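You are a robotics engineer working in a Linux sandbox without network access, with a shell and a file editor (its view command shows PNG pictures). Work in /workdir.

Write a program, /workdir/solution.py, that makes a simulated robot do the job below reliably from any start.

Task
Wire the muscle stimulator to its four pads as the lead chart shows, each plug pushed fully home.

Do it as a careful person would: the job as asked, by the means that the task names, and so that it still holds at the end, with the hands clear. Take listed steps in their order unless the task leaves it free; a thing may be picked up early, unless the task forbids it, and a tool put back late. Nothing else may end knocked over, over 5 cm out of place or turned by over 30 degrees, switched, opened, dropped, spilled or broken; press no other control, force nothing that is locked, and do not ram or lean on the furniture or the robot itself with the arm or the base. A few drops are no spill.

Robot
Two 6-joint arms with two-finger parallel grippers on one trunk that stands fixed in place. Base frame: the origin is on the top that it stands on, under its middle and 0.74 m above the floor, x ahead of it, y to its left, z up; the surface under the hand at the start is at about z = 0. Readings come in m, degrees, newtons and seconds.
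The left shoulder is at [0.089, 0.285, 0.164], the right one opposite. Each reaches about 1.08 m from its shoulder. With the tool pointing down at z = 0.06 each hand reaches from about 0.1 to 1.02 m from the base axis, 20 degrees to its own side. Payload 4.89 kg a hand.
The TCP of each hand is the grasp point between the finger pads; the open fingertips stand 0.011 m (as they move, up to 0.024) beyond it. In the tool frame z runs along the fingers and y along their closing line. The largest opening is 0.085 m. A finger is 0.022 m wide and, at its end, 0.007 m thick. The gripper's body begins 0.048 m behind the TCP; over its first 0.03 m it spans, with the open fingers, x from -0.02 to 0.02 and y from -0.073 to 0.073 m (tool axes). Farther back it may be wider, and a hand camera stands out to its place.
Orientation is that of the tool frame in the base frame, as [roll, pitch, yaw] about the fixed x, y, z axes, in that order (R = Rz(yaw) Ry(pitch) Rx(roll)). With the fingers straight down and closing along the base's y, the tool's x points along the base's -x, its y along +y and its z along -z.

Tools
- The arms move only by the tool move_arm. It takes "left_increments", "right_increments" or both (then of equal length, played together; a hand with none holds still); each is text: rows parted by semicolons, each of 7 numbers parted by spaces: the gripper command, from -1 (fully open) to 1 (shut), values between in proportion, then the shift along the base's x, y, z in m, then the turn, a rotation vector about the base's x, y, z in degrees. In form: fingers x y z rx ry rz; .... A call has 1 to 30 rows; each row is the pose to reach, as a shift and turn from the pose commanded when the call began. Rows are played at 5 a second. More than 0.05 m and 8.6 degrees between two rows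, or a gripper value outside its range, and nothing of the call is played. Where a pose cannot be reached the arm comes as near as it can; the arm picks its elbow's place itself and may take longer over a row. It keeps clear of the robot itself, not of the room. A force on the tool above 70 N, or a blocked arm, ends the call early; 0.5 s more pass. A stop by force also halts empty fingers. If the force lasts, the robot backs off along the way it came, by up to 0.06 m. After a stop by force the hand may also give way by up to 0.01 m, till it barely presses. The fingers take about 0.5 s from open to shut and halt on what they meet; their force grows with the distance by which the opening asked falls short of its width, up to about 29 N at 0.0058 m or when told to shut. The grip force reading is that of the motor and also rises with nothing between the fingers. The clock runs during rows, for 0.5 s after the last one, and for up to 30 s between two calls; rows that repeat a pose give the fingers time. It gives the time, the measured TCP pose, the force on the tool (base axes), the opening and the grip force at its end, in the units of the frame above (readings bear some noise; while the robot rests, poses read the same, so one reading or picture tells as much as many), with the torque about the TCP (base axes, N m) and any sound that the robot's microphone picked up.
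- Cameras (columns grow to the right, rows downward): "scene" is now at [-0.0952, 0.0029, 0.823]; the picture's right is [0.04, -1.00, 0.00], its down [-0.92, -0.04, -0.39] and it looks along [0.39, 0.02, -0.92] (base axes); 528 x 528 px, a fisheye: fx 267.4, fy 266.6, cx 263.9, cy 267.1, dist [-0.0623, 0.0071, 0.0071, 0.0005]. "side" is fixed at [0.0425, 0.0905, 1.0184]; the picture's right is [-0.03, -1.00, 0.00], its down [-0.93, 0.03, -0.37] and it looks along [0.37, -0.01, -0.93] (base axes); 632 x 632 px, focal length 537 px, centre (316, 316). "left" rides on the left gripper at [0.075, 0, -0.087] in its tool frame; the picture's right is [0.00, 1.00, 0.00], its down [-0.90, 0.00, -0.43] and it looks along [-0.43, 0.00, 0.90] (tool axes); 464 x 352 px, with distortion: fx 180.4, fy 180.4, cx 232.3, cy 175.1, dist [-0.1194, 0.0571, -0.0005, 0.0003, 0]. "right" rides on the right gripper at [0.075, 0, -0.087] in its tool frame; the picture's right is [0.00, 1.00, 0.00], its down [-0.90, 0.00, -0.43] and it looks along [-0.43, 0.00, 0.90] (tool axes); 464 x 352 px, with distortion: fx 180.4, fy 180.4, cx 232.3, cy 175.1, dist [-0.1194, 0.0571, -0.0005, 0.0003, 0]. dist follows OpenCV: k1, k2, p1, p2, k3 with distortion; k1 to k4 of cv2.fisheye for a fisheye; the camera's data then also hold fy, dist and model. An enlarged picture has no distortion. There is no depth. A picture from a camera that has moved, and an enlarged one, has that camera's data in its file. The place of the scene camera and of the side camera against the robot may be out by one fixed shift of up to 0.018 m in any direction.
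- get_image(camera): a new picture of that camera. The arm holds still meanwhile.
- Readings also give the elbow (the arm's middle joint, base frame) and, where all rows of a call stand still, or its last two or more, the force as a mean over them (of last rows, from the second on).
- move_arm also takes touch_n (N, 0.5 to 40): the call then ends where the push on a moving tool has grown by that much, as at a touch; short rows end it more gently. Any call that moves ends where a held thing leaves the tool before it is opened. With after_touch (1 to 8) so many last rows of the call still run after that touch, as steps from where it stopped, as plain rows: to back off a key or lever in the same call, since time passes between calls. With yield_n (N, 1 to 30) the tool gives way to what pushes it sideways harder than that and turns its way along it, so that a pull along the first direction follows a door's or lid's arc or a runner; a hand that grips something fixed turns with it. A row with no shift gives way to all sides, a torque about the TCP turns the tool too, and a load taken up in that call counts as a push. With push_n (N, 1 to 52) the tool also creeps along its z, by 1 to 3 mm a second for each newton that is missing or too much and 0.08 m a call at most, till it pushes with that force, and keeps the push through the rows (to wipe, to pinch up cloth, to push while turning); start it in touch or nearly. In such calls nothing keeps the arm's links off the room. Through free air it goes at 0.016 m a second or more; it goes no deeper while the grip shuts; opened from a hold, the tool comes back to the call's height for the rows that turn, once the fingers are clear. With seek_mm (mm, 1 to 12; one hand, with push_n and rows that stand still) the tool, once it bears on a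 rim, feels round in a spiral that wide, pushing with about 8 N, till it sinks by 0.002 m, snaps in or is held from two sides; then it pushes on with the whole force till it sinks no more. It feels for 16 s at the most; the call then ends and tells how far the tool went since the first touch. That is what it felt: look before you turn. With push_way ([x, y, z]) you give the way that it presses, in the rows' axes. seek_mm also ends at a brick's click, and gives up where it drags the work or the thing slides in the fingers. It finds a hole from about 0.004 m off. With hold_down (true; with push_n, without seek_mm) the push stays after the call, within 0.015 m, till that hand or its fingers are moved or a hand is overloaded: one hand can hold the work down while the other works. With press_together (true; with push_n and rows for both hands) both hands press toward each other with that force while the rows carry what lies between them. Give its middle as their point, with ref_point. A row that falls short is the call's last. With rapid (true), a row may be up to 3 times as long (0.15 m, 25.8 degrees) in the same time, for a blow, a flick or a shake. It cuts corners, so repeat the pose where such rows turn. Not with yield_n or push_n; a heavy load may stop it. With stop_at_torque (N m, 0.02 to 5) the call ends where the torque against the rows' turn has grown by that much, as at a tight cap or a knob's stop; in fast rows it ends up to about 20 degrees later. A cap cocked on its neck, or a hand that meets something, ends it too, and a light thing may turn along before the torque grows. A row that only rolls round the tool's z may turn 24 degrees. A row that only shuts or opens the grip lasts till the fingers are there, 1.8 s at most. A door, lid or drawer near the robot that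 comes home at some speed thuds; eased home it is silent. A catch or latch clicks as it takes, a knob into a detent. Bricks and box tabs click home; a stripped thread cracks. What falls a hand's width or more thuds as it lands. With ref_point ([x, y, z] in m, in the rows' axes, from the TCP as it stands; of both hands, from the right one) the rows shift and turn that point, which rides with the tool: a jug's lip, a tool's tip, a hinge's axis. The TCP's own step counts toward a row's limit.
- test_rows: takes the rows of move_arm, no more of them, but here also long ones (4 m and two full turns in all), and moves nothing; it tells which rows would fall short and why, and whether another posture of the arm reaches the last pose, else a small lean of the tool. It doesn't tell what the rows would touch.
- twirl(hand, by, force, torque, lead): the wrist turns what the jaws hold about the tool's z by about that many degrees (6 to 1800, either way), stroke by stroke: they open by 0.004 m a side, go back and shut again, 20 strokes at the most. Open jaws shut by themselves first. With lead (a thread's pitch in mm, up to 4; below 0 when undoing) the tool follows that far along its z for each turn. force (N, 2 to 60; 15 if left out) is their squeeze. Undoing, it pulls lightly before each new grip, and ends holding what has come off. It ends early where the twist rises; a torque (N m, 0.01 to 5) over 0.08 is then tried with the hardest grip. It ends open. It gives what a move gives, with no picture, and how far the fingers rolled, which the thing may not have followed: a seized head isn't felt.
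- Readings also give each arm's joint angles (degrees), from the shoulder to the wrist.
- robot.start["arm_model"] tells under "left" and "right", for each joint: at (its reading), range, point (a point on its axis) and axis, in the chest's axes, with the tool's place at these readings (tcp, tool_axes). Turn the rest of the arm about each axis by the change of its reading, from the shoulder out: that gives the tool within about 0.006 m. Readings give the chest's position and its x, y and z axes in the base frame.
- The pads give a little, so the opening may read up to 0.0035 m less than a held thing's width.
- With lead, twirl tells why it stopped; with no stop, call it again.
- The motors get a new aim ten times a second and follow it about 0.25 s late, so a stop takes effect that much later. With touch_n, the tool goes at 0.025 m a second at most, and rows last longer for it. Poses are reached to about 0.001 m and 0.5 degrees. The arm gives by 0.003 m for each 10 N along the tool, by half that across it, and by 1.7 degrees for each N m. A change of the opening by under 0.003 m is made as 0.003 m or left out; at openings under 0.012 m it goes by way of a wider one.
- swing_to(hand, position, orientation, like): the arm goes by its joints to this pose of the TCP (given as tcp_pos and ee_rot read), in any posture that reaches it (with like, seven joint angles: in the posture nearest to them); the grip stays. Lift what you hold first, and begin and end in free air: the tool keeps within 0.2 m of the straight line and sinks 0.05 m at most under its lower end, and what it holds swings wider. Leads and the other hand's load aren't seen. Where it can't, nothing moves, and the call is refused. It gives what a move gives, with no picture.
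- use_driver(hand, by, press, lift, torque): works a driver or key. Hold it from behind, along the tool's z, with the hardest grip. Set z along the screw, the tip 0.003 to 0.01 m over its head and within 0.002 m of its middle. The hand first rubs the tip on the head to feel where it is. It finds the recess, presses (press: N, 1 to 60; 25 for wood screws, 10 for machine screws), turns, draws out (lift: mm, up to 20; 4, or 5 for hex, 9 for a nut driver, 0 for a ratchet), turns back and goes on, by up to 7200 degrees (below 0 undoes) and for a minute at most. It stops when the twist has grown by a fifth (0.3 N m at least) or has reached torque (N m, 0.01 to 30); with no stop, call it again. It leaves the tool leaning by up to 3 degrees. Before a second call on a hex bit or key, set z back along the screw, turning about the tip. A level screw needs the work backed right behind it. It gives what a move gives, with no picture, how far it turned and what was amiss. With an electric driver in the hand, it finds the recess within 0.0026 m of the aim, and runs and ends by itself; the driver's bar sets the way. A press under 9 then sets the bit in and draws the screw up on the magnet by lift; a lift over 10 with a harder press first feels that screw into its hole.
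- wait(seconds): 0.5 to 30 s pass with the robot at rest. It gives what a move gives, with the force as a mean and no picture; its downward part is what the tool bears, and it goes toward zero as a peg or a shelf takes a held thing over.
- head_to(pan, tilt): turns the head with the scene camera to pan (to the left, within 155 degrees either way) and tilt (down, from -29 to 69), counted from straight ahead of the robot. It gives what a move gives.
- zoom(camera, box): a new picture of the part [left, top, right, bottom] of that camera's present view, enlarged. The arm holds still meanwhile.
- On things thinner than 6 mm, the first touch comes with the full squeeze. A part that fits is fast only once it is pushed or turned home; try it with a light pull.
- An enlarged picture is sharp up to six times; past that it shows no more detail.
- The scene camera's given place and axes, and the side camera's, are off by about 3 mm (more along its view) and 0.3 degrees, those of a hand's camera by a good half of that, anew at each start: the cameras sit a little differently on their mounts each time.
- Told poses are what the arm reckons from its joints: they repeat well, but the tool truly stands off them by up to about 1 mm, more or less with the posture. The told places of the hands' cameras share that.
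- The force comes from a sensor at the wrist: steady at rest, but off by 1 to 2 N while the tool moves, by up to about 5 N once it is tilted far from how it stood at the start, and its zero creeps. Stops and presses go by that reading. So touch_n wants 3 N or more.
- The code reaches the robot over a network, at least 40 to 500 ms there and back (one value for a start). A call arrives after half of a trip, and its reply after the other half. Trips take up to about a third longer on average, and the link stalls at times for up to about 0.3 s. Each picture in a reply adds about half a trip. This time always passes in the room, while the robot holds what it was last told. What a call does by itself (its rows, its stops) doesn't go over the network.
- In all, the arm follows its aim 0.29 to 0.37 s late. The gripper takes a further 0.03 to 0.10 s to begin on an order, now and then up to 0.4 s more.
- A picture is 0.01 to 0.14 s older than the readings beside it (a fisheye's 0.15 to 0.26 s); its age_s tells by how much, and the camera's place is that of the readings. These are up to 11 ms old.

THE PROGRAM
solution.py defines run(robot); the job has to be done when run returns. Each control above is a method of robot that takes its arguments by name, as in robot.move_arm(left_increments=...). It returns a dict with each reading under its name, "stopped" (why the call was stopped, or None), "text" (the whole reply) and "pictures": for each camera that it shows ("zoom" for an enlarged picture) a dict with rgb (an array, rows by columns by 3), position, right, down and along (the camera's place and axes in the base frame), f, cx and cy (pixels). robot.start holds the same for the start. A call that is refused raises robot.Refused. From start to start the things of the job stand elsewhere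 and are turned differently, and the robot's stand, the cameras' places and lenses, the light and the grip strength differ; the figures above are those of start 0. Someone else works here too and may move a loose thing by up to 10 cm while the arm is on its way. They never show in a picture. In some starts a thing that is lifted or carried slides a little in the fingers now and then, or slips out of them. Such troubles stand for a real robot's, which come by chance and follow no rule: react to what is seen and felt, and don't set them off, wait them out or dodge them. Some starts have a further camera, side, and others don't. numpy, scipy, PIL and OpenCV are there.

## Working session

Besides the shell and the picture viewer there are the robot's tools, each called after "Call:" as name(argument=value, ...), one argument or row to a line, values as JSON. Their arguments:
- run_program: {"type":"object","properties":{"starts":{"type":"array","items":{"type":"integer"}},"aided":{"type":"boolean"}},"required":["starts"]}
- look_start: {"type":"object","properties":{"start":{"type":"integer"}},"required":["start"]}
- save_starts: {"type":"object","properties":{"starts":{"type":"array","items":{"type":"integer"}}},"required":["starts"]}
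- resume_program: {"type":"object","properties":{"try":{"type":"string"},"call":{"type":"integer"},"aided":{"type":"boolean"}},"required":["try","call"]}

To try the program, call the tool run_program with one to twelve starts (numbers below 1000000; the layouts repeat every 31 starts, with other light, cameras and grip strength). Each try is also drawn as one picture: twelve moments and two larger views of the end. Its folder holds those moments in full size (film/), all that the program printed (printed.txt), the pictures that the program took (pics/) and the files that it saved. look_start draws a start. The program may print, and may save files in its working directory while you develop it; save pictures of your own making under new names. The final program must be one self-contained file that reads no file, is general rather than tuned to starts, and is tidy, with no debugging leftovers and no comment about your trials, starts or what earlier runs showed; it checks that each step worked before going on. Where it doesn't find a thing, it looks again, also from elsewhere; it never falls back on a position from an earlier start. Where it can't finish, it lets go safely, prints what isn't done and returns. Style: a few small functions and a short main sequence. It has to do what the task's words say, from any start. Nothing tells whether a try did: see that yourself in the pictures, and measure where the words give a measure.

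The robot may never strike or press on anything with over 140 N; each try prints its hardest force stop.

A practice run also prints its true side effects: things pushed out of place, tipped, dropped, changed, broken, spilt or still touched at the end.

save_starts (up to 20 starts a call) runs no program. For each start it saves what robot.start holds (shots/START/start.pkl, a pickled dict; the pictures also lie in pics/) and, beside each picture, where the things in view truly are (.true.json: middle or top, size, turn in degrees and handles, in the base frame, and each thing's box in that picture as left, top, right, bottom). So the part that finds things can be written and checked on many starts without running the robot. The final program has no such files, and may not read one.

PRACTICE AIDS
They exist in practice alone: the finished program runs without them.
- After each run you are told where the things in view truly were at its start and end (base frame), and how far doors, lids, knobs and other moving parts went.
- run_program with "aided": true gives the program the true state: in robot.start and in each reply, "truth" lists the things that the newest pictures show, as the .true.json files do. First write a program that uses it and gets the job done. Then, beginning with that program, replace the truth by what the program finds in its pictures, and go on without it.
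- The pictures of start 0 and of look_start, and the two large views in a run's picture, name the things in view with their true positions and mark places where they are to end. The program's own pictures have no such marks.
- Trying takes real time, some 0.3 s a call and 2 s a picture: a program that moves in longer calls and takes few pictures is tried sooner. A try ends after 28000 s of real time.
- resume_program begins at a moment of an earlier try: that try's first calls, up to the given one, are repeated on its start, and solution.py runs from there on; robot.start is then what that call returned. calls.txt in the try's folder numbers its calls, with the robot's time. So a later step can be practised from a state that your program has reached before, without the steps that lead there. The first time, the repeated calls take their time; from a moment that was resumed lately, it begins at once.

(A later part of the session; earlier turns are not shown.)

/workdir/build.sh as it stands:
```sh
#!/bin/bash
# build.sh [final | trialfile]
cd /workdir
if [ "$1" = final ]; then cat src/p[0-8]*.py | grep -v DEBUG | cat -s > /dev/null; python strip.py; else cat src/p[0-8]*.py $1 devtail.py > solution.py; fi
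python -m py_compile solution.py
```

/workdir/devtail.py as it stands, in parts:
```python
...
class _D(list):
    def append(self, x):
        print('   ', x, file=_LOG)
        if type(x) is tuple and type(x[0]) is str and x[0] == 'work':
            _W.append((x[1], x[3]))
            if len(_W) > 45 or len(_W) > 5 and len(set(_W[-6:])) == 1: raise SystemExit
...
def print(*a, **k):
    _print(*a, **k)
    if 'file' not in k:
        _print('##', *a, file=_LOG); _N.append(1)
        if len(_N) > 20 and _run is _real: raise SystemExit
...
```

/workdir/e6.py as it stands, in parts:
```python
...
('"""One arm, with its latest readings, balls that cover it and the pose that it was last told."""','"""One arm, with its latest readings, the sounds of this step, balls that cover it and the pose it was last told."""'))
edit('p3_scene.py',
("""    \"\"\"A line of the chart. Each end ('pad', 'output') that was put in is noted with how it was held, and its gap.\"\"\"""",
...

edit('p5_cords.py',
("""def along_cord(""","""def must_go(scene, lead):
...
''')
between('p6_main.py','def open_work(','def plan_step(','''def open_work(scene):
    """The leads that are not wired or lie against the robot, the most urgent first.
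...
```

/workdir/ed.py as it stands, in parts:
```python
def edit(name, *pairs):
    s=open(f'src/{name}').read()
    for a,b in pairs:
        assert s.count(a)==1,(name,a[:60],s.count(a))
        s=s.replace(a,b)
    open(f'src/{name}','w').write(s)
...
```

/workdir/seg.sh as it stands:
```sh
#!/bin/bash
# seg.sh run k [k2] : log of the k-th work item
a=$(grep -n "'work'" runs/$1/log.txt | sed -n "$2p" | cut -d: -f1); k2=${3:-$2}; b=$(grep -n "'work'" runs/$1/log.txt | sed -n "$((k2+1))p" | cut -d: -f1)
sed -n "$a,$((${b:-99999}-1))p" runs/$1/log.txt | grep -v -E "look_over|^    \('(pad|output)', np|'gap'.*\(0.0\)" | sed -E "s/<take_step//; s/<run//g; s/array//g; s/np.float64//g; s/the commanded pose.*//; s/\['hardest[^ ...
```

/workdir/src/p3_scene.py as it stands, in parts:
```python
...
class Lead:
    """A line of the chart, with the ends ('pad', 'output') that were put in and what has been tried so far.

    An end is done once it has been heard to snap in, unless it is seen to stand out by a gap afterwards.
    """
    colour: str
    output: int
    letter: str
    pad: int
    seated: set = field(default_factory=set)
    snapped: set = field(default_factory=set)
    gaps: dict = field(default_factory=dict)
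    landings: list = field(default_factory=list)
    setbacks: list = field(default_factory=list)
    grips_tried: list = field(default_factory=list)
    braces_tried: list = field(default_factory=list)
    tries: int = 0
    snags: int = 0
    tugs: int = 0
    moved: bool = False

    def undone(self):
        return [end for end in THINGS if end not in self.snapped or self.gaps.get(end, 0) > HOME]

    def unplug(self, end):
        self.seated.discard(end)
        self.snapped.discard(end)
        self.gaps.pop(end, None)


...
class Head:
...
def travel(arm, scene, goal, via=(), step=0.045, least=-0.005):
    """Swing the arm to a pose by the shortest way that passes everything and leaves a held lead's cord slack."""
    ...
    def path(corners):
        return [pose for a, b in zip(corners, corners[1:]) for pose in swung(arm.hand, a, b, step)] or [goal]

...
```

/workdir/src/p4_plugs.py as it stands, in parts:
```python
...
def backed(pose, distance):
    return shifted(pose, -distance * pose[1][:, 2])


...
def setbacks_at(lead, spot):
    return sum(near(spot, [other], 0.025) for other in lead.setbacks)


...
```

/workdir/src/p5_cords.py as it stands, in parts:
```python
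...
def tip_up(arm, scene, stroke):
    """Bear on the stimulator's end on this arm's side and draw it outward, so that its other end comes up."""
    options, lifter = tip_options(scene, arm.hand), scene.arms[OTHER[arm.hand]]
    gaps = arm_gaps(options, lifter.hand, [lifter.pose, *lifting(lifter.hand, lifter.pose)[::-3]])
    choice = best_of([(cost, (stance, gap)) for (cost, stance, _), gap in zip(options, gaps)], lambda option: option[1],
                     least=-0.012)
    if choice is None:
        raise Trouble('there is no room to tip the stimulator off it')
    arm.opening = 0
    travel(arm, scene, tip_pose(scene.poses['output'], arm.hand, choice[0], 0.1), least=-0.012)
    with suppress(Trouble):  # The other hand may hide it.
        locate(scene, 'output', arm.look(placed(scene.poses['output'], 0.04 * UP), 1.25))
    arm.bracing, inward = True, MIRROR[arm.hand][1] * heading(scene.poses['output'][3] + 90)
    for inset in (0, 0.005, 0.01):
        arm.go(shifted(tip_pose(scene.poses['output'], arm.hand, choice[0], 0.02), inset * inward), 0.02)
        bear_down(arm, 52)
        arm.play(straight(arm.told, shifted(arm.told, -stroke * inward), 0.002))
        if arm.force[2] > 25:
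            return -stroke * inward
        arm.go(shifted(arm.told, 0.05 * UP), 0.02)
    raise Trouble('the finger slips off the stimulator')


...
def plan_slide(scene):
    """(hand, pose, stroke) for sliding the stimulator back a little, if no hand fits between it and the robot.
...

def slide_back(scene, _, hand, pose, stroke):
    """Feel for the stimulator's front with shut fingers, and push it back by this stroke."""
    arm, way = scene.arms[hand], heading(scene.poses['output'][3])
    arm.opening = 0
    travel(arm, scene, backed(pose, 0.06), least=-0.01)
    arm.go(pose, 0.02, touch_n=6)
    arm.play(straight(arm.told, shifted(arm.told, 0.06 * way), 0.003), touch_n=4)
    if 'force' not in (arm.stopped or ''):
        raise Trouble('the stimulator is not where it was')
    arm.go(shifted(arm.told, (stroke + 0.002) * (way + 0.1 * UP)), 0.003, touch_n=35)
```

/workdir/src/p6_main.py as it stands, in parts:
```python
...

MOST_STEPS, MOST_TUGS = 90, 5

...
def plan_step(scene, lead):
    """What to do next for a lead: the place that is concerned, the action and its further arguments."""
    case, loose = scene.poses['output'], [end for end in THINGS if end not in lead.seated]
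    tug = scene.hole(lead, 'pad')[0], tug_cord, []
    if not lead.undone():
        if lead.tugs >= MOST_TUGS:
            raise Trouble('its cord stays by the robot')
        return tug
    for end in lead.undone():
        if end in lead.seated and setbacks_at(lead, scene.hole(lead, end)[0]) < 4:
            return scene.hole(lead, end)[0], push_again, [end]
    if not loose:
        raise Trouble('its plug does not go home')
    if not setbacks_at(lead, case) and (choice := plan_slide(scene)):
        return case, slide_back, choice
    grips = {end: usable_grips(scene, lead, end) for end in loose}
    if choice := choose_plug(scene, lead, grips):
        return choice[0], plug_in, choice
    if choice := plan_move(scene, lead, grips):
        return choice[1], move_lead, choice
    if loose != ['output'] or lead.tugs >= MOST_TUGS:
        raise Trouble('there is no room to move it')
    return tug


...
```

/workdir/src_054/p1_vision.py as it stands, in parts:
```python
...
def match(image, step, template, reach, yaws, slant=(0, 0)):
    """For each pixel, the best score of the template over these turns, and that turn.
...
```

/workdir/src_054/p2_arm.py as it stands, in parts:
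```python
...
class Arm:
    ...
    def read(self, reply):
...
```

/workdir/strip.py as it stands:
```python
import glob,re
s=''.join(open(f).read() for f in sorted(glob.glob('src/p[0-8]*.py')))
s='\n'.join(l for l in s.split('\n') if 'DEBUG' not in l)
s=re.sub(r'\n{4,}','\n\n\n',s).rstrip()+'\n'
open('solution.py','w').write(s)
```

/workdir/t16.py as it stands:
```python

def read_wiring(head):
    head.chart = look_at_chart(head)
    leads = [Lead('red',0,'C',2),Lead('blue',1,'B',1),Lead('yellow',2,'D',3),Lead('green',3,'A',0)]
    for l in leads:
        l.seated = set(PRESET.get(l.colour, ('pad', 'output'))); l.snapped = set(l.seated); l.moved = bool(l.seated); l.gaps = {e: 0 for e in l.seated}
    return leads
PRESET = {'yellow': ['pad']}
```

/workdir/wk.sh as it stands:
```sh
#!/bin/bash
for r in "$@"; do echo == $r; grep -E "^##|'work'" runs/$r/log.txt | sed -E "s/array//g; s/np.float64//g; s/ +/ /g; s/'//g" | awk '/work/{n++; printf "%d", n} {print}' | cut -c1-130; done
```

```bash
cd /workdir && ./wk.sh 055_start206; W=190 ./seg.sh 055_start206 1 3 | head -60
```

```text
== 055_start206
1 (work, yellow, [output], slide_back, ([ 0.338, 0.442, 0. , -6. ]), ((0.01),))
2 (work, yellow, [output], slide_back, ([ 0.338, 0.442, 0. , -6. ]), ((0.01),))
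3 (work, yellow, [output], slide_back, ([ 0.338, 0.442, 0. , -6. ]), ((0.01),))
4 (work, yellow, [output], slide_back, ([ 0.338, 0.442, 0. , -6. ]), ((0.01),))
5 (work, yellow, [output], slide_back, ([ 0.338, 0.442, 0. , -6. ]), ((0.01),))
6 (work, yellow, [output], slide_back, ([ 0.338, 0.442, 0. , -6. ]), ((0.01),))
 ('work', 'yellow', ['output'], 'slide_back', ([ 0.338, 0.442, 0. , -6. ]), ((0.01),))
20 t1198 travel<slide_back l [0.3756 0.2993 0.3903] [168, -18, -126] F [0.1, -1.0, -1.5] w 0.0 20.1 
21 t1203 travel<slide_back l [0.2384 0.5743 0.1034] [139, -9, 2] F [0.1, 2.0, -0.6] w 0.0 20.5 
22 t1206 slide_back l [0.2464 0.5355 0.0578] [139, -9, 2] F [-0.1, 1.8, -0.8] w 0.0 20.1 
23 t1208 slide_back l [0.2668 0.5339 0.059 ] [139, -9, 2] F [0.1, 2.6, 0.0] w 0.0 20.5 row 9 (left hand): TOUCH; the c
24 t1210 slide_back l [0.2771 0.5334 0.0604] [139, -9, 2] F [-8.3, 4.2, 2.7] w 0.0 15.1 
25 t1212 grip<release<let_go l [0.2771 0.5334 0.0604] [139, -9, 2] F [-0.5, 2.0, -0.7] w 0.0261 0.1 
26 t1214 let_go<withdraw l [0.2716 0.5643 0.167 ] [140, -9, 2] F [-0.4, 2.0, -0.8] w 0.0261 0.0 
27 t1219 rise<retire<withdraw l [0.2715 0.5644 0.259 ] [139, -9, 2] F [0.0, 1.7, -1.2] w 0.0261 0.1 
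28 t1224 travel<retire<withdraw l [0.2976 0.2543 0.485 ] [170, -18, -134] F [0.3, -0.6, -1.7] w 0.0261 0.0 
29 t1229 travel<retire<withdraw l [-0.0395 0.2135 0.6718] [180, 0, 100] F [0.1, 0.5, -0.2] w 0.0261 0.1 
 ('state', {'red': ['pad', 'output'], 'blue': ['pad', 'output'], 'yellow': ['pad'], 'green': ['pad', 'output']})
 ('work', 'yellow', ['output'], 'slide_back', ([ 0.338, 0.442, 0. , -6. ]), ((0.01),))
33 t1237 travel<slide_back l [0.3654 0.2769 0.4052] [170, -18, -133] F [-0.1, -1.0, -1.5] w 0.0 20.0 
34 t1242 travel<slide_back l [0.2385 0.5739 0.1025] [139, -9, 2] F [0.1, 1.8, -1.1] w 0.0 20.0 
35 t1246 slide_back l [0.2469 0.5348 0.0575] [139, -9, 2] F [-0.3, 2.0, -0.9] w 0.0 20.3 
36 t1248 slide_back l [0.2654 0.5339 0.0585] [139, -9, 2] F [0.2, 3.0, 0.0] w 0.0 20.3 row 8 (left hand): TOUCH; the c
37 t1250 slide_back l [0.2763 0.533 0.0596] [139, -9, 2] F [-1.9, 4.1, 1.4] w 0.0 19.9 
38 t1252 grip<release<let_go l [0.2765 0.5331 0.0597] [139, -9, 2] F [0.0, 1.5, -0.8] w 0.0261 0.1 
39 t1254 let_go<withdraw l [0.2698 0.5645 0.1665] [140, -9, 2] F [0.1, 1.9, -0.9] w 0.0261 0.1 
40 t1258 rise<retire<withdraw l [0.2698 0.5643 0.2588] [139, -9, 2] F [0.3, 2.0, -1.2] w 0.0261 0.0 
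41 t1263 travel<retire<withdraw l [0.2966 0.2547 0.4842] [171, -18, -134] F [0.3, -0.2, -1.6] w 0.0261 0.0 
42 t1268 travel<retire<withdraw l [-0.0397 0.2133 0.6715] [180, 0, 100] F [0.1, -0.1, 0.2] w 0.0261 0.1 
 ('state', {'red': ['pad', 'output'], 'blue': ['pad', 'output'], 'yellow': ['pad'], 'green': ['pad', 'output']})
 ('work', 'yellow', ['output'], 'slide_back', ([ 0.338, 0.442, 0. , -6. ]), ((0.01),))
46 t1276 travel<slide_back l [0.3753 0.2993 0.3888] [168, -18, -127] F [0.1, -0.6, -1.5] w 0.0 20.4 
47 t1281 travel<slide_back l [0.2377 0.574 0.1027] [139, -9, 2] F [0.3, 1.9, -0.9] w 0.0 20.7 
48 t1284 slide_back l [0.2469 0.5349 0.0575] [139, -9, 2] F [-0.1, 2.1, -0.3] w 0.0 20.4 
49 t1287 slide_back l [0.2678 0.5338 0.059 ] [139, -9, 2] F [0.3, 3.0, 0.4] w 0.0 20.0 row 9 (left hand): TOUCH; the c
50 t1289 slide_back l [0.2769 0.5328 0.0598] [140, -9, 2] F [-8.4, 5.6, 0.2] w 0.0 15.7 
51 t1291 grip<release<let_go l [0.2768 0.5328 0.0598] [140, -9, 2] F [-0.3, 2.4, -1.2] w 0.0261 0.0 
52 t1293 let_go<withdraw l [0.2724 0.5643 0.1664] [140, -9, 2] F [0.0, 1.9, -0.9] w 0.0261 0.0 
53 t1298 rise<retire<withdraw l [0.2723 0.5641 0.2588] [140, -9, 2] F [0.3, 1.5, -0.7] w 0.0261 0.1 
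54 t1302 travel<retire<withdraw l [0.2973 0.2536 0.484 ] [171, -18, -134] F [0.0, -0.7, -1.3] w 0.0261 0.1 
55 t1307 travel<retire<withdraw l [-0.0398 0.2135 0.6716] [180, 0, 100] F [0.3, -0.2, 0.3] w 0.0261 0.1 
 ('state', {'red': ['pad', 'output'], 'blue': ['pad', 'output'], 'yellow': ['pad'], 'green': ['pad', 'output']})
```

```bash
cd /workdir && cat > q.py <<'EOF'
from ed import *
edit('p3_scene.py',('''    tugs: int = 0
''','''    tugs: int = 0
    slides: int = 0
'''))
edit('p5_cords.py',('def slide_back(scene, _, hand, pose, stroke):','def slide_back(scene, lead, hand, pose, stroke):'),
('''    arm.opening = 0
    travel(arm, scene, backed(pose, 0.06), least=-0.01)
''','''    arm.opening = 0
    lead.slides += 1
    travel(arm, scene, backed(pose, 0.06), least=-0.01)
'''))
edit('p6_main.py',("if not setbacks_at(lead, case) and (choice := plan_slide(scene)):","if lead.slides < MOST_SLIDES and not setbacks_at(lead, case) and (choice := plan_slide(scene)):"),
('MOST_STEPS, MOST_TUGS = 90, 5','MOST_STEPS, MOST_SLIDES, MOST_TUGS = 90, 3, 5'))
EOF
python q.py; echo "MOST_SLIDES = 0" >> t16.py; ./build.sh t16.py
```

```text
(no output)
```

Call:
resume_program(
  try="054_start206",
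  call=514,
)

```text
start 206: the program ran to its end; ended at 2018 s after 363 calls; force stops 0; side effects: stim board tipped; stim yellow lead is still touched; picture: runs/056_start206/film.png
truly, at the start (base frame, m): red lead middle [0.214, 0.085, 0.006]; red plug middle [0.081, 0.15, 0.006], turned -108.0 degrees; red plug middle [0.067, 0.106, 0.006], turned -108.0 degrees; blue lead middle [0.287, -0.014, 0.002]; blue plug middle [0.138, -0.02, 0.006], turned -79.0 degrees; blue plug middle [0.147, -0.065, 0.006], turned -79.0 degrees; yellow lead middle [0.218, 0.663, 0.002]; yellow plug middle [0.088, 0.613, 0.006], turned -76.0 degrees; yellow plug middle [0.099, 0.568, 0.006], turned -76.0 degrees; green lead middle [0.42, 0.653, 0.002]; green plug middle [0.271, 0.664, 0.006], turned -86.0 degrees; green plug middle [0.275, 0.619, 0.006], turned -86.0 degrees; lead chart middle [0.473, 0.238, 0.089], turned -78.0 degrees; clear tube middle [0.295, -0.175, 0.064], turned 180.0 degrees; pad board middle [0.253, 0.209, 0.014], turned -90.0 degrees
truly, at the end (base frame, m): red lead middle [0.128, 0.101, 0.014]; red plug middle [0.203, 0.351, 0.036], turned -37.0 degrees; red plug middle [0.023, -0.079, 0.035], turned 124.0 degrees; blue lead middle [0.212, 0.073, 0.013]; blue plug middle [0.137, -0.061, 0.039], turned 22.0 degrees; blue plug middle [0.238, 0.325, 0.036], turned 144.0 degrees; yellow lead middle [0.045, -0.009, 0.056]; yellow plug middle [-0.025, -0.128, 0.037], turned -126.0 degrees; yellow plug middle [0.082, -0.012, 0.036], turned -114.0 degrees; green lead middle [0.159, 0.065, 0.012]; green plug middle [0.078, -0.128, 0.038], turned 3.0 degrees; green plug middle [0.308, 0.272, 0.036], turned -37.0 degrees
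yellow lead: there is no room to put its plug in
yellow lead: there is no room to put its plug in
yellow lead: the yellow plug does not enter its hole
yellow lead: there is no room to put its plug in
yellow lead: something lies in the way of the fingers
the pad board is not in view
the pad board is not in view
the pad board is not in view
the pad board is not in view
the pad board is not in view
the pad board is not in view
Not done: the yellow lead into output 3
```

```bash
cd /workdir; ./wk.sh 056_start206; python sv.py 056_start206 1 2 3 4 5 6 7 8 9
```

```text
== 056_start206
1 (work, yellow, [output], tug_cord, ([0.217, 0.163, 0.028]), [])
2 (work, yellow, [output], tug_cord, ([0.2194, 0.1491, 0.028 ]), [])
3 (work, yellow, [output], move_lead, ([ 0.234, 0.241, 0. , 70. ]), )
4 (work, yellow, [output], plug_in, ([ 0.1875, -0.0425, 0. , 180. ]), (output, left, -20))
## yellow lead: there is no room to put its plug in
5 (work, yellow, [output], plug_in, ([ 0.186, -0.047, 0. , 180. ]), (output, left, -20))
## yellow lead: there is no room to put its plug in
6 (work, yellow, [output], move_lead, ([ 0.2235, -0.0515, 0. , 170. ]), )
7 (work, yellow, [output], move_lead, ([ 0.444 , -0.0665, 0. , 310. ]), )
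8 (work, yellow, [output], move_lead, ([ 0.3795, -0.05 , 0. , 320. ]), )
9 (work, yellow, [output], move_lead, ([ 0.5055, -0.0305, 0. , 290. ]), )
10 (work, yellow, [output], move_lead, ([ 0.5565, -0.0005, 0. , 310. ]), )
11 (work, yellow, [output], plug_in, ([ 0.1575, 0.082 , 0. , 110. ]), (output, right, -20))
## yellow lead: the yellow plug does not enter its hole
12 (work, yellow, [output], plug_in, ([ 0.159, 0.085, 0. , 130. ]), (output, right, -5))
## yellow lead: there is no room to put its plug in
13 (work, yellow, [output], move_lead, ([0.1905, 0.0655, 0. , 0. ]), )
## yellow lead: something lies in the way of the fingers
14 (work, yellow, [output], tug_cord, ([0.2805, 0.0405, 0.028 ]), [])
## the pad board is not in view
## the pad board is not in view
## the pad board is not in view
## the pad board is not in view
## the pad board is not in view
## the pad board is not in view
## Not done: the yellow lead into output 3
```

View /workdir/v/m.png

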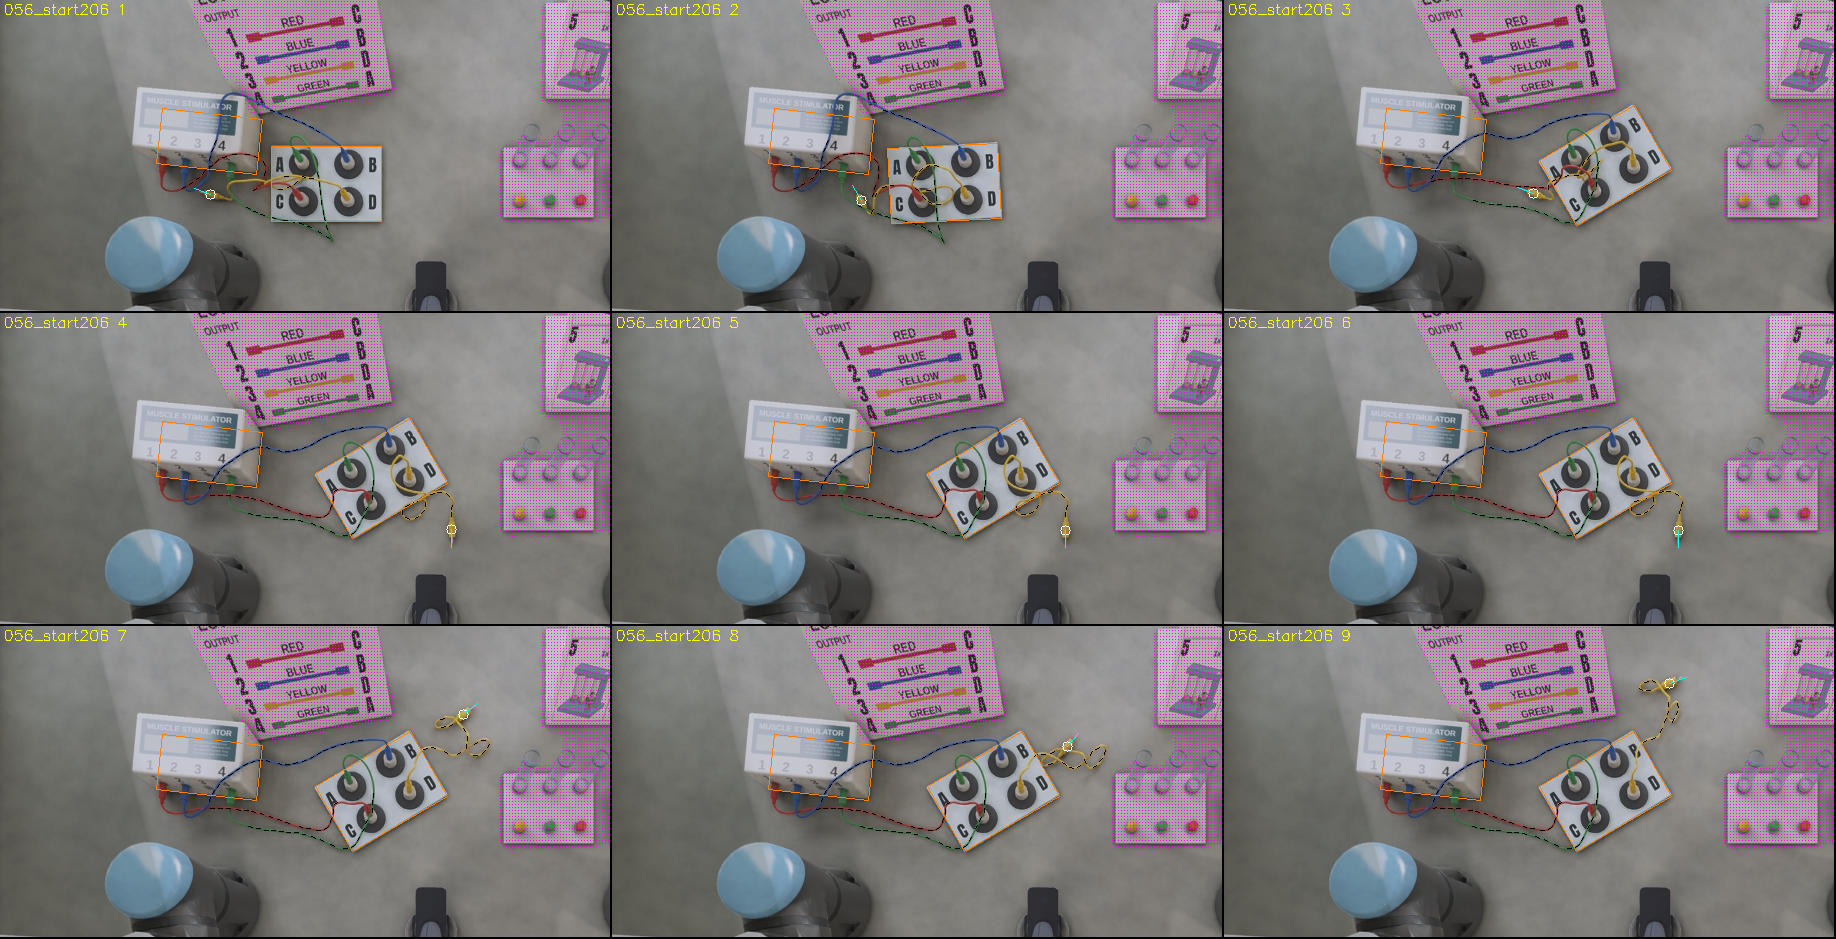

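```bash
cd /workdir && W=170 ./seg.sh 056_start206 13 14 | head -50; W=170 ./seg.sh 056_start206 4 | head -30;  python sv.py 056_start206 10 11 12 13 14
```

```text
 ('work', 'yellow', ['output'], 'move_lead', ([0.1905, 0.0655, 0. , 0. ]), '')
305 t1912 travel<pinch<move_lead r [0.1907 0.0657 0.1136] [-180, 0, 0] F [0.2, -0.1, 1.0] w 0.0204 0.1 
306 z077 look<sight<pinch right real 1123
307 t1913 come_down<pinch<move_lead r [0.199 0.0844 0.0448] [180, 0, 3] F [0.5, -0.6, 0.9] w 0.0204 0.2 
308 t1915 come_down<pinch<move_lead r [0.1988 0.0849 0.0351] [-180, 0, 3] F [0.1, 0.2, 1.9] w 0.0204 0.1 row 6 (right hand): TOUCH; the 
## yellow lead: something lies in the way of the fingers
309 t1917 grip<release<let_go r [0.1988 0.0845 0.0346] [-180, 0, 3] F [0.4, -0.3, 1.1] w 0.0264 0.0 
310 t1919 let_go<withdraw r [0.1985 0.0841 0.155 ] [-180, 0, 3] F [0.3, -0.3, -0.1] w 0.0264 0.2 
311 t1924 rise<retire<withdraw r [0.1979 0.0841 0.2596] [-180, 0, 3] F [0.4, -0.4, -0.4] w 0.0264 0.0 
312 t1928 travel<retire<withdraw r [-0.0397 -0.2138 0.6718] [-180, 0, -100] F [0.3, -0.3, 0.0] w 0.0264 0.1 
 ('state', {'red': ['pad', 'output'], 'blue': ['pad', 'output'], 'yellow': ['pad'], 'green': ['pad', 'output']})
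 ('work', 'yellow', ['output'], 'tug_cord', ([0.2805, 0.0405, 0.028 ]), [])
316 t1938 travel<hover_views<arched_places r [0.2065 0.1696 0.2197] [180, 0, -35] F [0.1, -0.4, 0.5] w 0.0204 0.1 
317 z081 look<hover_views<arched_places right real 1153
318 t1943 travel<hover_views<arched_places r [0.2197 0.1374 0.2202] [180, 0, -166] F [-0.1, 0.2, 0.4] w 0.0204 0.0 
319 t1948 travel<hover_views<arched_places r [0.229 0.1077 0.2199] [180, 0, 75] F [0.4, 0.1, 0.4] w 0.0204 0.1 
320 z082 look<hover_views<arched_places right real 1159
321 t1951 rise<retire<hover_views r [0.2287 0.1079 0.2597] [180, 0, 75] F [0.1, -0.2, 0.0] w 0.0204 0.1 
322 t1956 travel<retire<hover_views r [ 0.0743 -0.0956 0.6126] [179, 1, -161] F [0.9, 0.5, 0.0] w 0.0204 0.1 
323 t1959 travel<retire<hover_views r [-0.0397 -0.2139 0.672 ] [180, 0, -100] F [0.3, -0.4, 0.2] w 0.0204 0.0 
 ('draw', 'right', ([0.259 , 0.1468, 0.0736]), (0.11154455603980958), ([ 0.3265, -0.0003, 0.045 ]))
324 t1964 travel<tug_cord r [0.2589 0.1471 0.1631] [180, 0, -32] F [-0.1, -0.2, 0.4] w 0.0264 0.1 
325 t1966 come_down<tug_cord r [0.2591 0.1469 0.0958] [180, 0, -32] F [0.2, 0.1, 0.0] w 0.0264 0.0 
326 t1968 come_down<tug_cord r [0.259 0.1471 0.074 ] [-180, 0, -32] F [0.2, -0.4, 0.7] w 0.0264 0.1 
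327 t1969 grip<tug_cord r [0.259 0.147 0.074] [-180, 0, -32] F [0.3, -0.2, 0.7] w 0.0021 24.3 
328 t1976 tug_cord r [0.3035 0.0496 0.1296] [180, 0, -32] F [-0.5, 0.1, 0.0] w 0.0021 24.9 
329 t1983 tug_cord r [ 0.3265 -0.0005 0.0452] [-180, 0, -32] F [0.4, -0.3, 0.9] w 0.0021 24.9 
330 t1984 grip<release<let_go r [ 0.3265 -0.0006 0.0451] [-180, 0, -32] F [0.3, 0.2, 0.9] w 0.0261 0.0 
331 t1986 let_go<tug_cord r [ 0.3265 -0.0006 0.1644] [-180, 0, -32] F [-0.7, 0.0, -2.2] w 0.0255 0.1 
332 t1991 rise<retire<withdraw r [ 0.3264 -0.0002 0.2585] [-180, 0, -32] F [0.2, 0.1, -3.9] w 0.0255 0.1 
333 t1996 travel<retire<withdraw r [-0.0392 -0.2135 0.6723] [-180, 0, -100] F [0.3, 0.3, 0.3] w 0.0261 0.1 ['heard: thud, thud'] 
## the pad board is not in view
## the pad board is not in view
## the pad board is not in view
## the pad board is not in view
## the pad board is not in view
## the pad board is not in view
## Not done: the yellow lead into output 3
 ('work', 'yellow', ['output'], 'plug_in', ([ 0.1875, -0.0425, 0. , 180. ]), ('output', 'left', -20))
79 t1363 travel<pick_plug<plug_in l [ 0.169 -0.0424 0.1106] [180, 20, 180] F [-0.9, 0.9, 1.8] w 0.0261 0.0 
80 z027 look<sight<pick_plug left real 234
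81 t1365 come_down<pick_plug<plug_in l [ 0.1942 -0.0433 0.0475] [180, 20, -177] F [-1.0, 0.5, 2.1] w 0.0261 0.1 
82 t1367 come_down<pick_plug<plug_in l [ 0.1982 -0.0432 0.026 ] [180, 20, -177] F [-0.9, 0.7, 1.6] w 0.0261 0.0 
83 z028 look<pick_plug<plug_in left real 237
 ('plug', 0.93, ([-0.5242, -0.7495, 2.7156, 18.3725, 0.6361, 0.0624]))
 ('hold', ([0.0164, 0. , 0.0124]), ([ 0.9998, 0. , -0.0195]))
84 t1369 grip<take<pick_plug l [ 0.1981 -0.0432 0.0262] [-180, 20, -177] F [-1.1, 0.8, 2.6] w 0.0117 24.5 
85 t1370 pick_plug<plug_in l [ 0.198 -0.0429 0.106 ] [-180, 20, -177] F [-0.5, 0.2, 1.3] w 0.0117 25.0 
86 z029 look<check_hold<pick_plug left real 242
 ('plug', 0.47, ([ 0.3797, 0.909 , 0.0686, 0.0094, -0.1766, 0.0667]))
 ('aside', -0.91, -1.46, 0.4)
## yellow lead: there is no room to put its plug in
87 t1372 put_back<withdraw l [ 0.198 -0.043 0.1357] [-180, 20, -177] F [-0.8, 0.7, 1.1] w 0.0117 24.7 
88 t1374 travel<put_back<withdraw l [ 0.198 -0.0431 0.0664] [180, 20, -177] F [-0.9, 0.7, 1.7] w 0.0117 24.9 
89 t1376 put_back<withdraw l [ 0.198 -0.043 0.0286] [180, 20, -177] F [-0.6, 0.6, 1.7] w 0.0117 24.5 
90 t1378 grip<release<let_go l [ 0.198 -0.043 0.0285] [180, 20, -177] F [-0.9, 0.7, 1.8] w 0.0264 0.0 
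91 t1380 let_go<withdraw l [ 0.181 -0.0438 0.146 ] [180, 20, -177] F [-0.6, 0.7, 1.2] w 0.0264 0.0 
92 t1386 rise<retire<withdraw l [ 0.1813 -0.0438 0.2599] [180, 20, -177] F [-0.5, 0.6, 1.5] w 0.0264 0.1 
93 t1389 travel<retire<withdraw l [-0.0399 0.214 0.6719] [180, 0, 100] F [-0.2, 0.1, -0.1] w 0.0264 0.0 
 ('state', {'red': ['pad', 'output'], 'blue': ['pad', 'output'], 'yellow': ['pad'], 'green': ['pad', 'output']})
```

View /workdir/v/m.png

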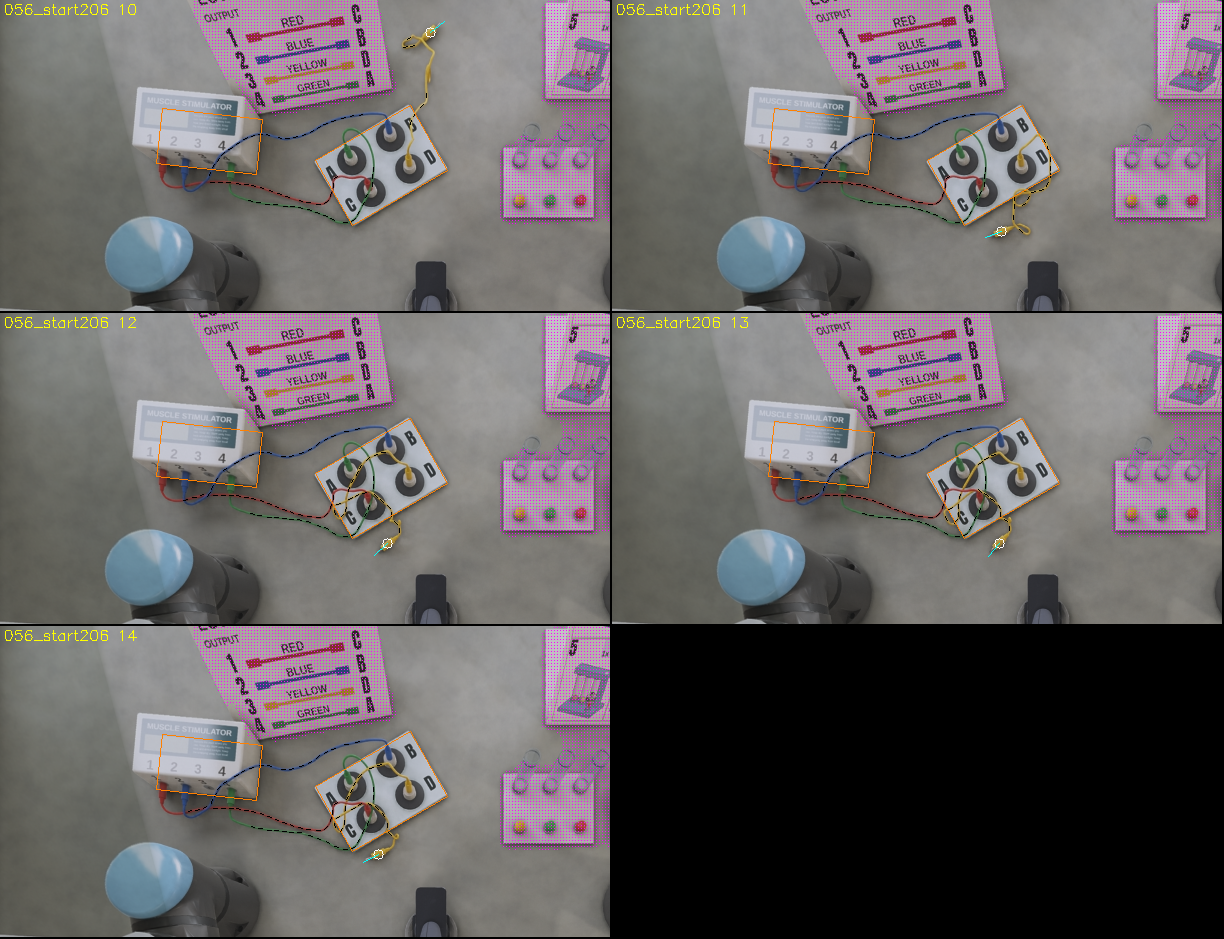

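```bash
cd /workdir && cat > q.py <<'EOF'
import re,os,numpy as np
np.set_printoptions(precision=1,suppress=True)
D=[]
for run in sorted(os.listdir('runs')):
    if run<'045' or not os.path.exists(f'runs/{run}/log.txt'): continue
    ref={}
    L=open(f'runs/{run}/log.txt').read().split('\n')
    for i,l in enumerate(L):
        m=re.match(r'(\d+) t\d+ (\S+) ([lr]) \[(.*?)\] \[(.*?)\] F \[(.*?)\]',l)
        if "'caught'" in l: print(run,'caught',L[i-1][:130])
        if not m: continue
        who,h=m.group(2),m.group(3); F=np.array(eval(m.group(6))); rot=np.array(eval(m.group(5)))
        if who.startswith('grip<release'): ref[h]=(F,rot,who); continue
        if who.startswith(('let_go','leave_output')) and h in ref: ref[h]=ref[h][:3]+(F,); continue
        if who.startswith('rise') and h in ref and len(ref[h])>3:
            d=F-ref[h][0]; D.append(np.r_[d,ref[h][3]-ref[h][0]])
            if d[2]<-1.8 or np.linalg.norm(d)>2.8 or np.linalg.norm(D[-1][3:])>2.8: print(run,m.group(1),ref[h][2][13:],'rise',d,'left',ref[h][3]-ref[h][0],'thud' in ''.join(L[i:i+3]))
            continue
        ref.pop(h,None)
D=np.array(D); print(len(D),np.percentile(D,[1,10,50,90,99],axis=0))
EOF
python q.py
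```

```text
045_start13 224 let_go rise [-0.5 -1.2 -3.1] left [-0.8 -2.  -3.2] False
045_start13 237 let_go rise [ 0.  -0.2 -3.7] left [ 0.3  1.2 -3.3] False
045_start82 253 let_go rise [-0.2  1.7 -0.8] left [ 0.1  2.6 -1.8] False
045_start82 267 let_go rise [-0.1  1.5 -3.6] left [-0.4  1.  -2.5] False
047_start107 495 let_go rise [-0.9 -0.8 -4.5] left [-0.5 -1.  -4. ] False
047_start144 169 let_go rise [-0.5 -0.3 -3.2] left [-1.   0.  -3.6] False
047_start144 182 let_go rise [ 0.2  0.8 -1.9] left [ 0.7  1.  -1.8] False
047_start144 596 let_go rise [ 0.6  0.  -4.1] left [-0.3  0.1 -4.4] False
047_start144 609 let_go rise [-1.   1.3 -2.3] left [-0.9  1.1 -2.2] False
047_start144 622 let_go rise [ 0.5  0.3 -3.9] left [ 1.3  0.3 -4.3] False
048_start23 397 let_go rise [ 1.8  0.1 -1.2] left [ 2.2  0.4 -1.7] False
048_start24 296 let_go rise [ 0.9 -1.4 -3.3] left [ 0.5 -0.1 -3. ] False
048_start24 309 let_go rise [ 1.8  0.  -3.1] left [ 1.2  0.  -3.5] False
048_start24 424 let_go rise [-0.9  0.3 -2.1] left [-0.9  0.6 -0.8] False
049_start23 60 let_go rise [ 0.4  0.4 -1.9] left [ 0.   0.4 -2.1] False
050_start23 39 let_go rise [-0.5  0.3 -2.1] left [-1.1  0.3 -1.5] False
050_start23 62 let_go rise [ 0.4  0.1 -0.4] left [ 0.9  0.4 -4.5] True
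052_start175 239 let_go rise [-0.2  0.2 -3.3] left [ 0.2 -0.3 -3. ] False
056_start206 332 let_go rise [-0.1 -0.1 -4.8] left [-1.  -0.2 -3.1] True
460 [[-1.  -0.9 -3.6 -1.  -1.1 -3.5]
 [-0.4 -0.5 -1.1 -0.5 -0.5 -1.1]
 [ 0.1  0.  -0.5  0.1  0.  -0.5]
 [ 0.7  0.6  0.1  0.7  0.6  0.1]
 [ 1.4  1.2  0.5  1.3  1.2  0.5]]
```

```bash
cd /workdir && cat > q.py <<'EOF'
import re,os,numpy as np
np.set_printoptions(precision=1,suppress=True)
D=[]
for run in sorted(os.listdir('runs')):
    if run<'040' or not os.path.exists(f'runs/{run}/log.txt'): continue
    L=open(f'runs/{run}/log.txt').read().split('\n'); last={}
    for i,l in enumerate(L):
        m=re.match(r'(\d+) t\d+ (\S+) ([lr]) \[(.*?)\] \[(.*?)\] F \[(.*?)\]',l)
        if not m: continue
        who,h=m.group(2),m.group(3); F=np.array(eval(m.group(6))); rot=np.array(eval(m.group(5)))
        if 'thud' in l: print(run,m.group(1),'THUD',who,F)
        if who.startswith('rise'):
            park=next((np.array(eval(re.search(r'F (\[.*?\])',x).group(1))) for x in L[i+1:i+4] if re.search(r' '+h+r' \[ ?-0.0[34]',x)),np.full(3,np.nan))
            D.append(F[2])
            if F[2]<-1.7 or 'TOUCH' in l: print(run,m.group(1),rot,F,'park',park,'TOUCH' in l)
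print(len(D),np.percentile(D,[1,10,50,90,99]))
EOF
python q.py
```

```text
042_start13 248 THUD travel<park<withdraw [ 0.6  0.3 -0.3]
045_start13 157 THUD move_lead<take_step<run [0.  0.4 0.7]
045_start13 257 THUD travel<retire<withdraw [ 0.3  0.1 -0.4]
045_start37 91 [-180   45 -120] [ 2.5 -0.8 -1.8] park [ 0.3  0.1 -0.1] False
045_start37 125 [-166   54  -83] [-1.1 -2.6 -2.5] park [ 0.   0.  -0.8] False
045_start37 166 [-180   46 -119] [ 2.6 -1.4 -1.9] park [ 0.7 -0.4 -0.5] False
045_start37 224 [-156   66  -74] [-1.2 -3.  -2.3] park [ 1.1 -0.7 -0.1] False
045_start37 385 [180  56 180] [-1.  -1.4 -2.9] park [ 0.7 -0.1  0.1] False
045_start37 423 [180  20 -63] [ 0.5 -1.2 -2.6] park [ 0.7 -0.1 -1.1] False
045_start37 468 [-173   35  -88] [-0.1 -2.1 -1.8] park [ 0.8 -0.8  0. ] False
045_start50 296 [-180   56  165] [ 1.   0.1 -2.6] park [-0.6  0.  -0.5] False
045_start82 239 [ 180   35 -180] [ 2.1 -0.1 -1.8] park [ 0.5  0.1 -0.2] False
046_start113 226 [-180   57 -105] [ 0.1  1.2 -2.1] park [0.5 0.1 0.4] False
046_start32 334 [-152  -22   84] [ 0.1  2.1 -2.3] park [ 0.  -0.2 -0.8] False
046_start35 156 [-147  -11   87] [ 0.6  1.6 -3.4] park [ 0.2 -0.6 -0.9] False
046_start35 231 [-166    5   90] [-0.7  1.  -2.8] park [ 0.3  0.5 -0.6] False
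046_start35 272 [-180   44   60] [-0.1  1.7 -2.9] park [-0.3 -0.6 -0.9] False
046_start35 302 [-152  -22   84] [ 0.3  0.3 -2.9] park [ 0.3 -0.2 -0.7] False
046_start40 228 [147 -11 -87] [ 0.8 -0.1 -1.9] park [-0.1 -0.6  0.1] False
046_start40 422 [-180   35    0] [ 0.7 -0.1 -2.2] park [ 0.5 -0.5  0. ] False
046_start76 46 THUD grip<take<pinch [-0.5  0.3  0.9]
046_start76 244 [-129  -24  -12] [ 2.7  3.7 -4.3] park [0.  0.7 0. ] False
046_start76 462 [ 180   55 -180] [ 1.8  2.5 -2.3] park [-0.1  0.2  0. ] False
046_start76 463 [ 180   55 -180] [ 1.9  1.9 -2.2] park [-0.1  0.2  0. ] False
046_start76 523 [-166   53  -83] [ 2.5  4.2 -4.4] park [-0.5  0.7 -0.9] False
047_start107 227 [-129  -24  -12] [ 0.   0.2 -2.6] park [ 0.9 -0.6 -0.1] False
047_start107 255 [-166   54  -83] [-1.4  0.  -2. ] park [ 1.  -0.3  0. ] False
047_start107 495 [180 -42 157] [ 0.6 -1.5 -2.2] park [ 1.2  0.2 -0.4] False
047_start107 525 [ 180   50 -105] [-0.2 -0.2 -1.8] park [0.4 0.2 0.6] False
047_start107 526 THUD travel<retire<withdraw [-0.5  0.2 -0.6]
047_start107 581 [-157   66  -75] [-0.8  0.2 -2.8] park [ 1.2 -0.8 -0.5] False
047_start144 310 [-179   57 -164] [-1.1  0.2 -2.7] park [-0.2 -0.6 -0.3] False
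048_start21 172 THUD rise<retire<withdraw [ 0.  -0.1 -1. ]
048_start21 206 [-178   16  -90] [-0.1  0.1 -2.1] park [0.3 0.  0.1] False
048_start21 240 [-180   43   30] [ 0.2  2.7 -2. ] park [-0.3 -0.8 -0.7] False
048_start21 292 [-145   -6  -13] [ 0.3  1.1 -4.8] park [-0.4 -0.2  0.4] False
048_start21 368 [-172   13  -90] [ 0.3  0.3 -2. ] park [-0.3  0.   0.6] False
048_start21 384 [-180  -35 -120] [-1.   1.5 -3.1] park [-0.2 -1.4 -1.7] False
048_start21 394 [-180   20   30] [-0.1  0.5 -1.9] park [ 0.3 -1.  -0.9] False
048_start21 406 [ 180  -35 -120] [-0.4  2.4 -3.2] park [-0.2 -1.1 -1. ] False
048_start21 429 [180   0 -90] [-0.4 -1.5 -2.3] park [-0.4 -1.  -1.5] False
048_start21 473 [-180    0   75] [-0.4 -0.9 -1.8] park [-0.9 -1.1 -1.8] False
048_start21 510 [-173   34  -88] [-0.2  0.8 -4.5] park [0.3 0.4 0.3] False
048_start22 293 [ 180   56 -165] [-0.3  0.4 -2.1] park [ 1.   0.3 -0.8] False
048_start22 391 [ 180   56 -165] [-0.2  0.8 -2.1] park [ 1.1  1.1 -0.7] False
048_start25 62 [-180   56 -120] [ 3.9  3.5 -3. ] park [0.3 0.2 0.2] False
048_start25 543 [ 180   51 -150] [ 2.9  2.8 -2.8] park [ 0.2  0.3 -0.1] False
050_start23 62 THUD rise<retire<withdraw [-0.3 -0.2 -0.9]
052_start138 543 THUD move_lead<take_step<run [-0.5 -1.7  0.2]
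054_start27 116 [-180   43   30] [ 0.8 -0.7 -1.9] park [-0.3 -1.  -0.4] False
054_start27 195 [-180   20   90] [ 0.6 -0.8 -1.8] park [ 0.  -1.4 -1.7] False
054_start27 230 [-165    0   90] [ 0.5 -0.6 -2. ] park [-0.2 -1.  -1.3] False
054_start27 276 [180  44  90] [ 1.1 -1.1 -2.4] park [-0.2 -0.4 -1. ] False
054_start28 342 [180  57 180] [ 1.5  0.  -2.6] park [-0.2  0.7 -1. ] False
054_start29 413 [-166  -54  -97] [ 1.   0.6 -4.8] park [ 0.4 -1.   0.1] False
056_start206 332 [-180    0  -32] [ 0.2  0.1 -3.9] park [0.3 0.3 0.3] False
056_start206 333 THUD travel<retire<withdraw [0.3 0.3 0.3]
622 [-3.4 -1.6 -0.3  0.8  2.5]
```

```bash
cd /workdir && ./build.sh && rm -rf src_057 && cp -r src src_057
```

```text
(no output)
```

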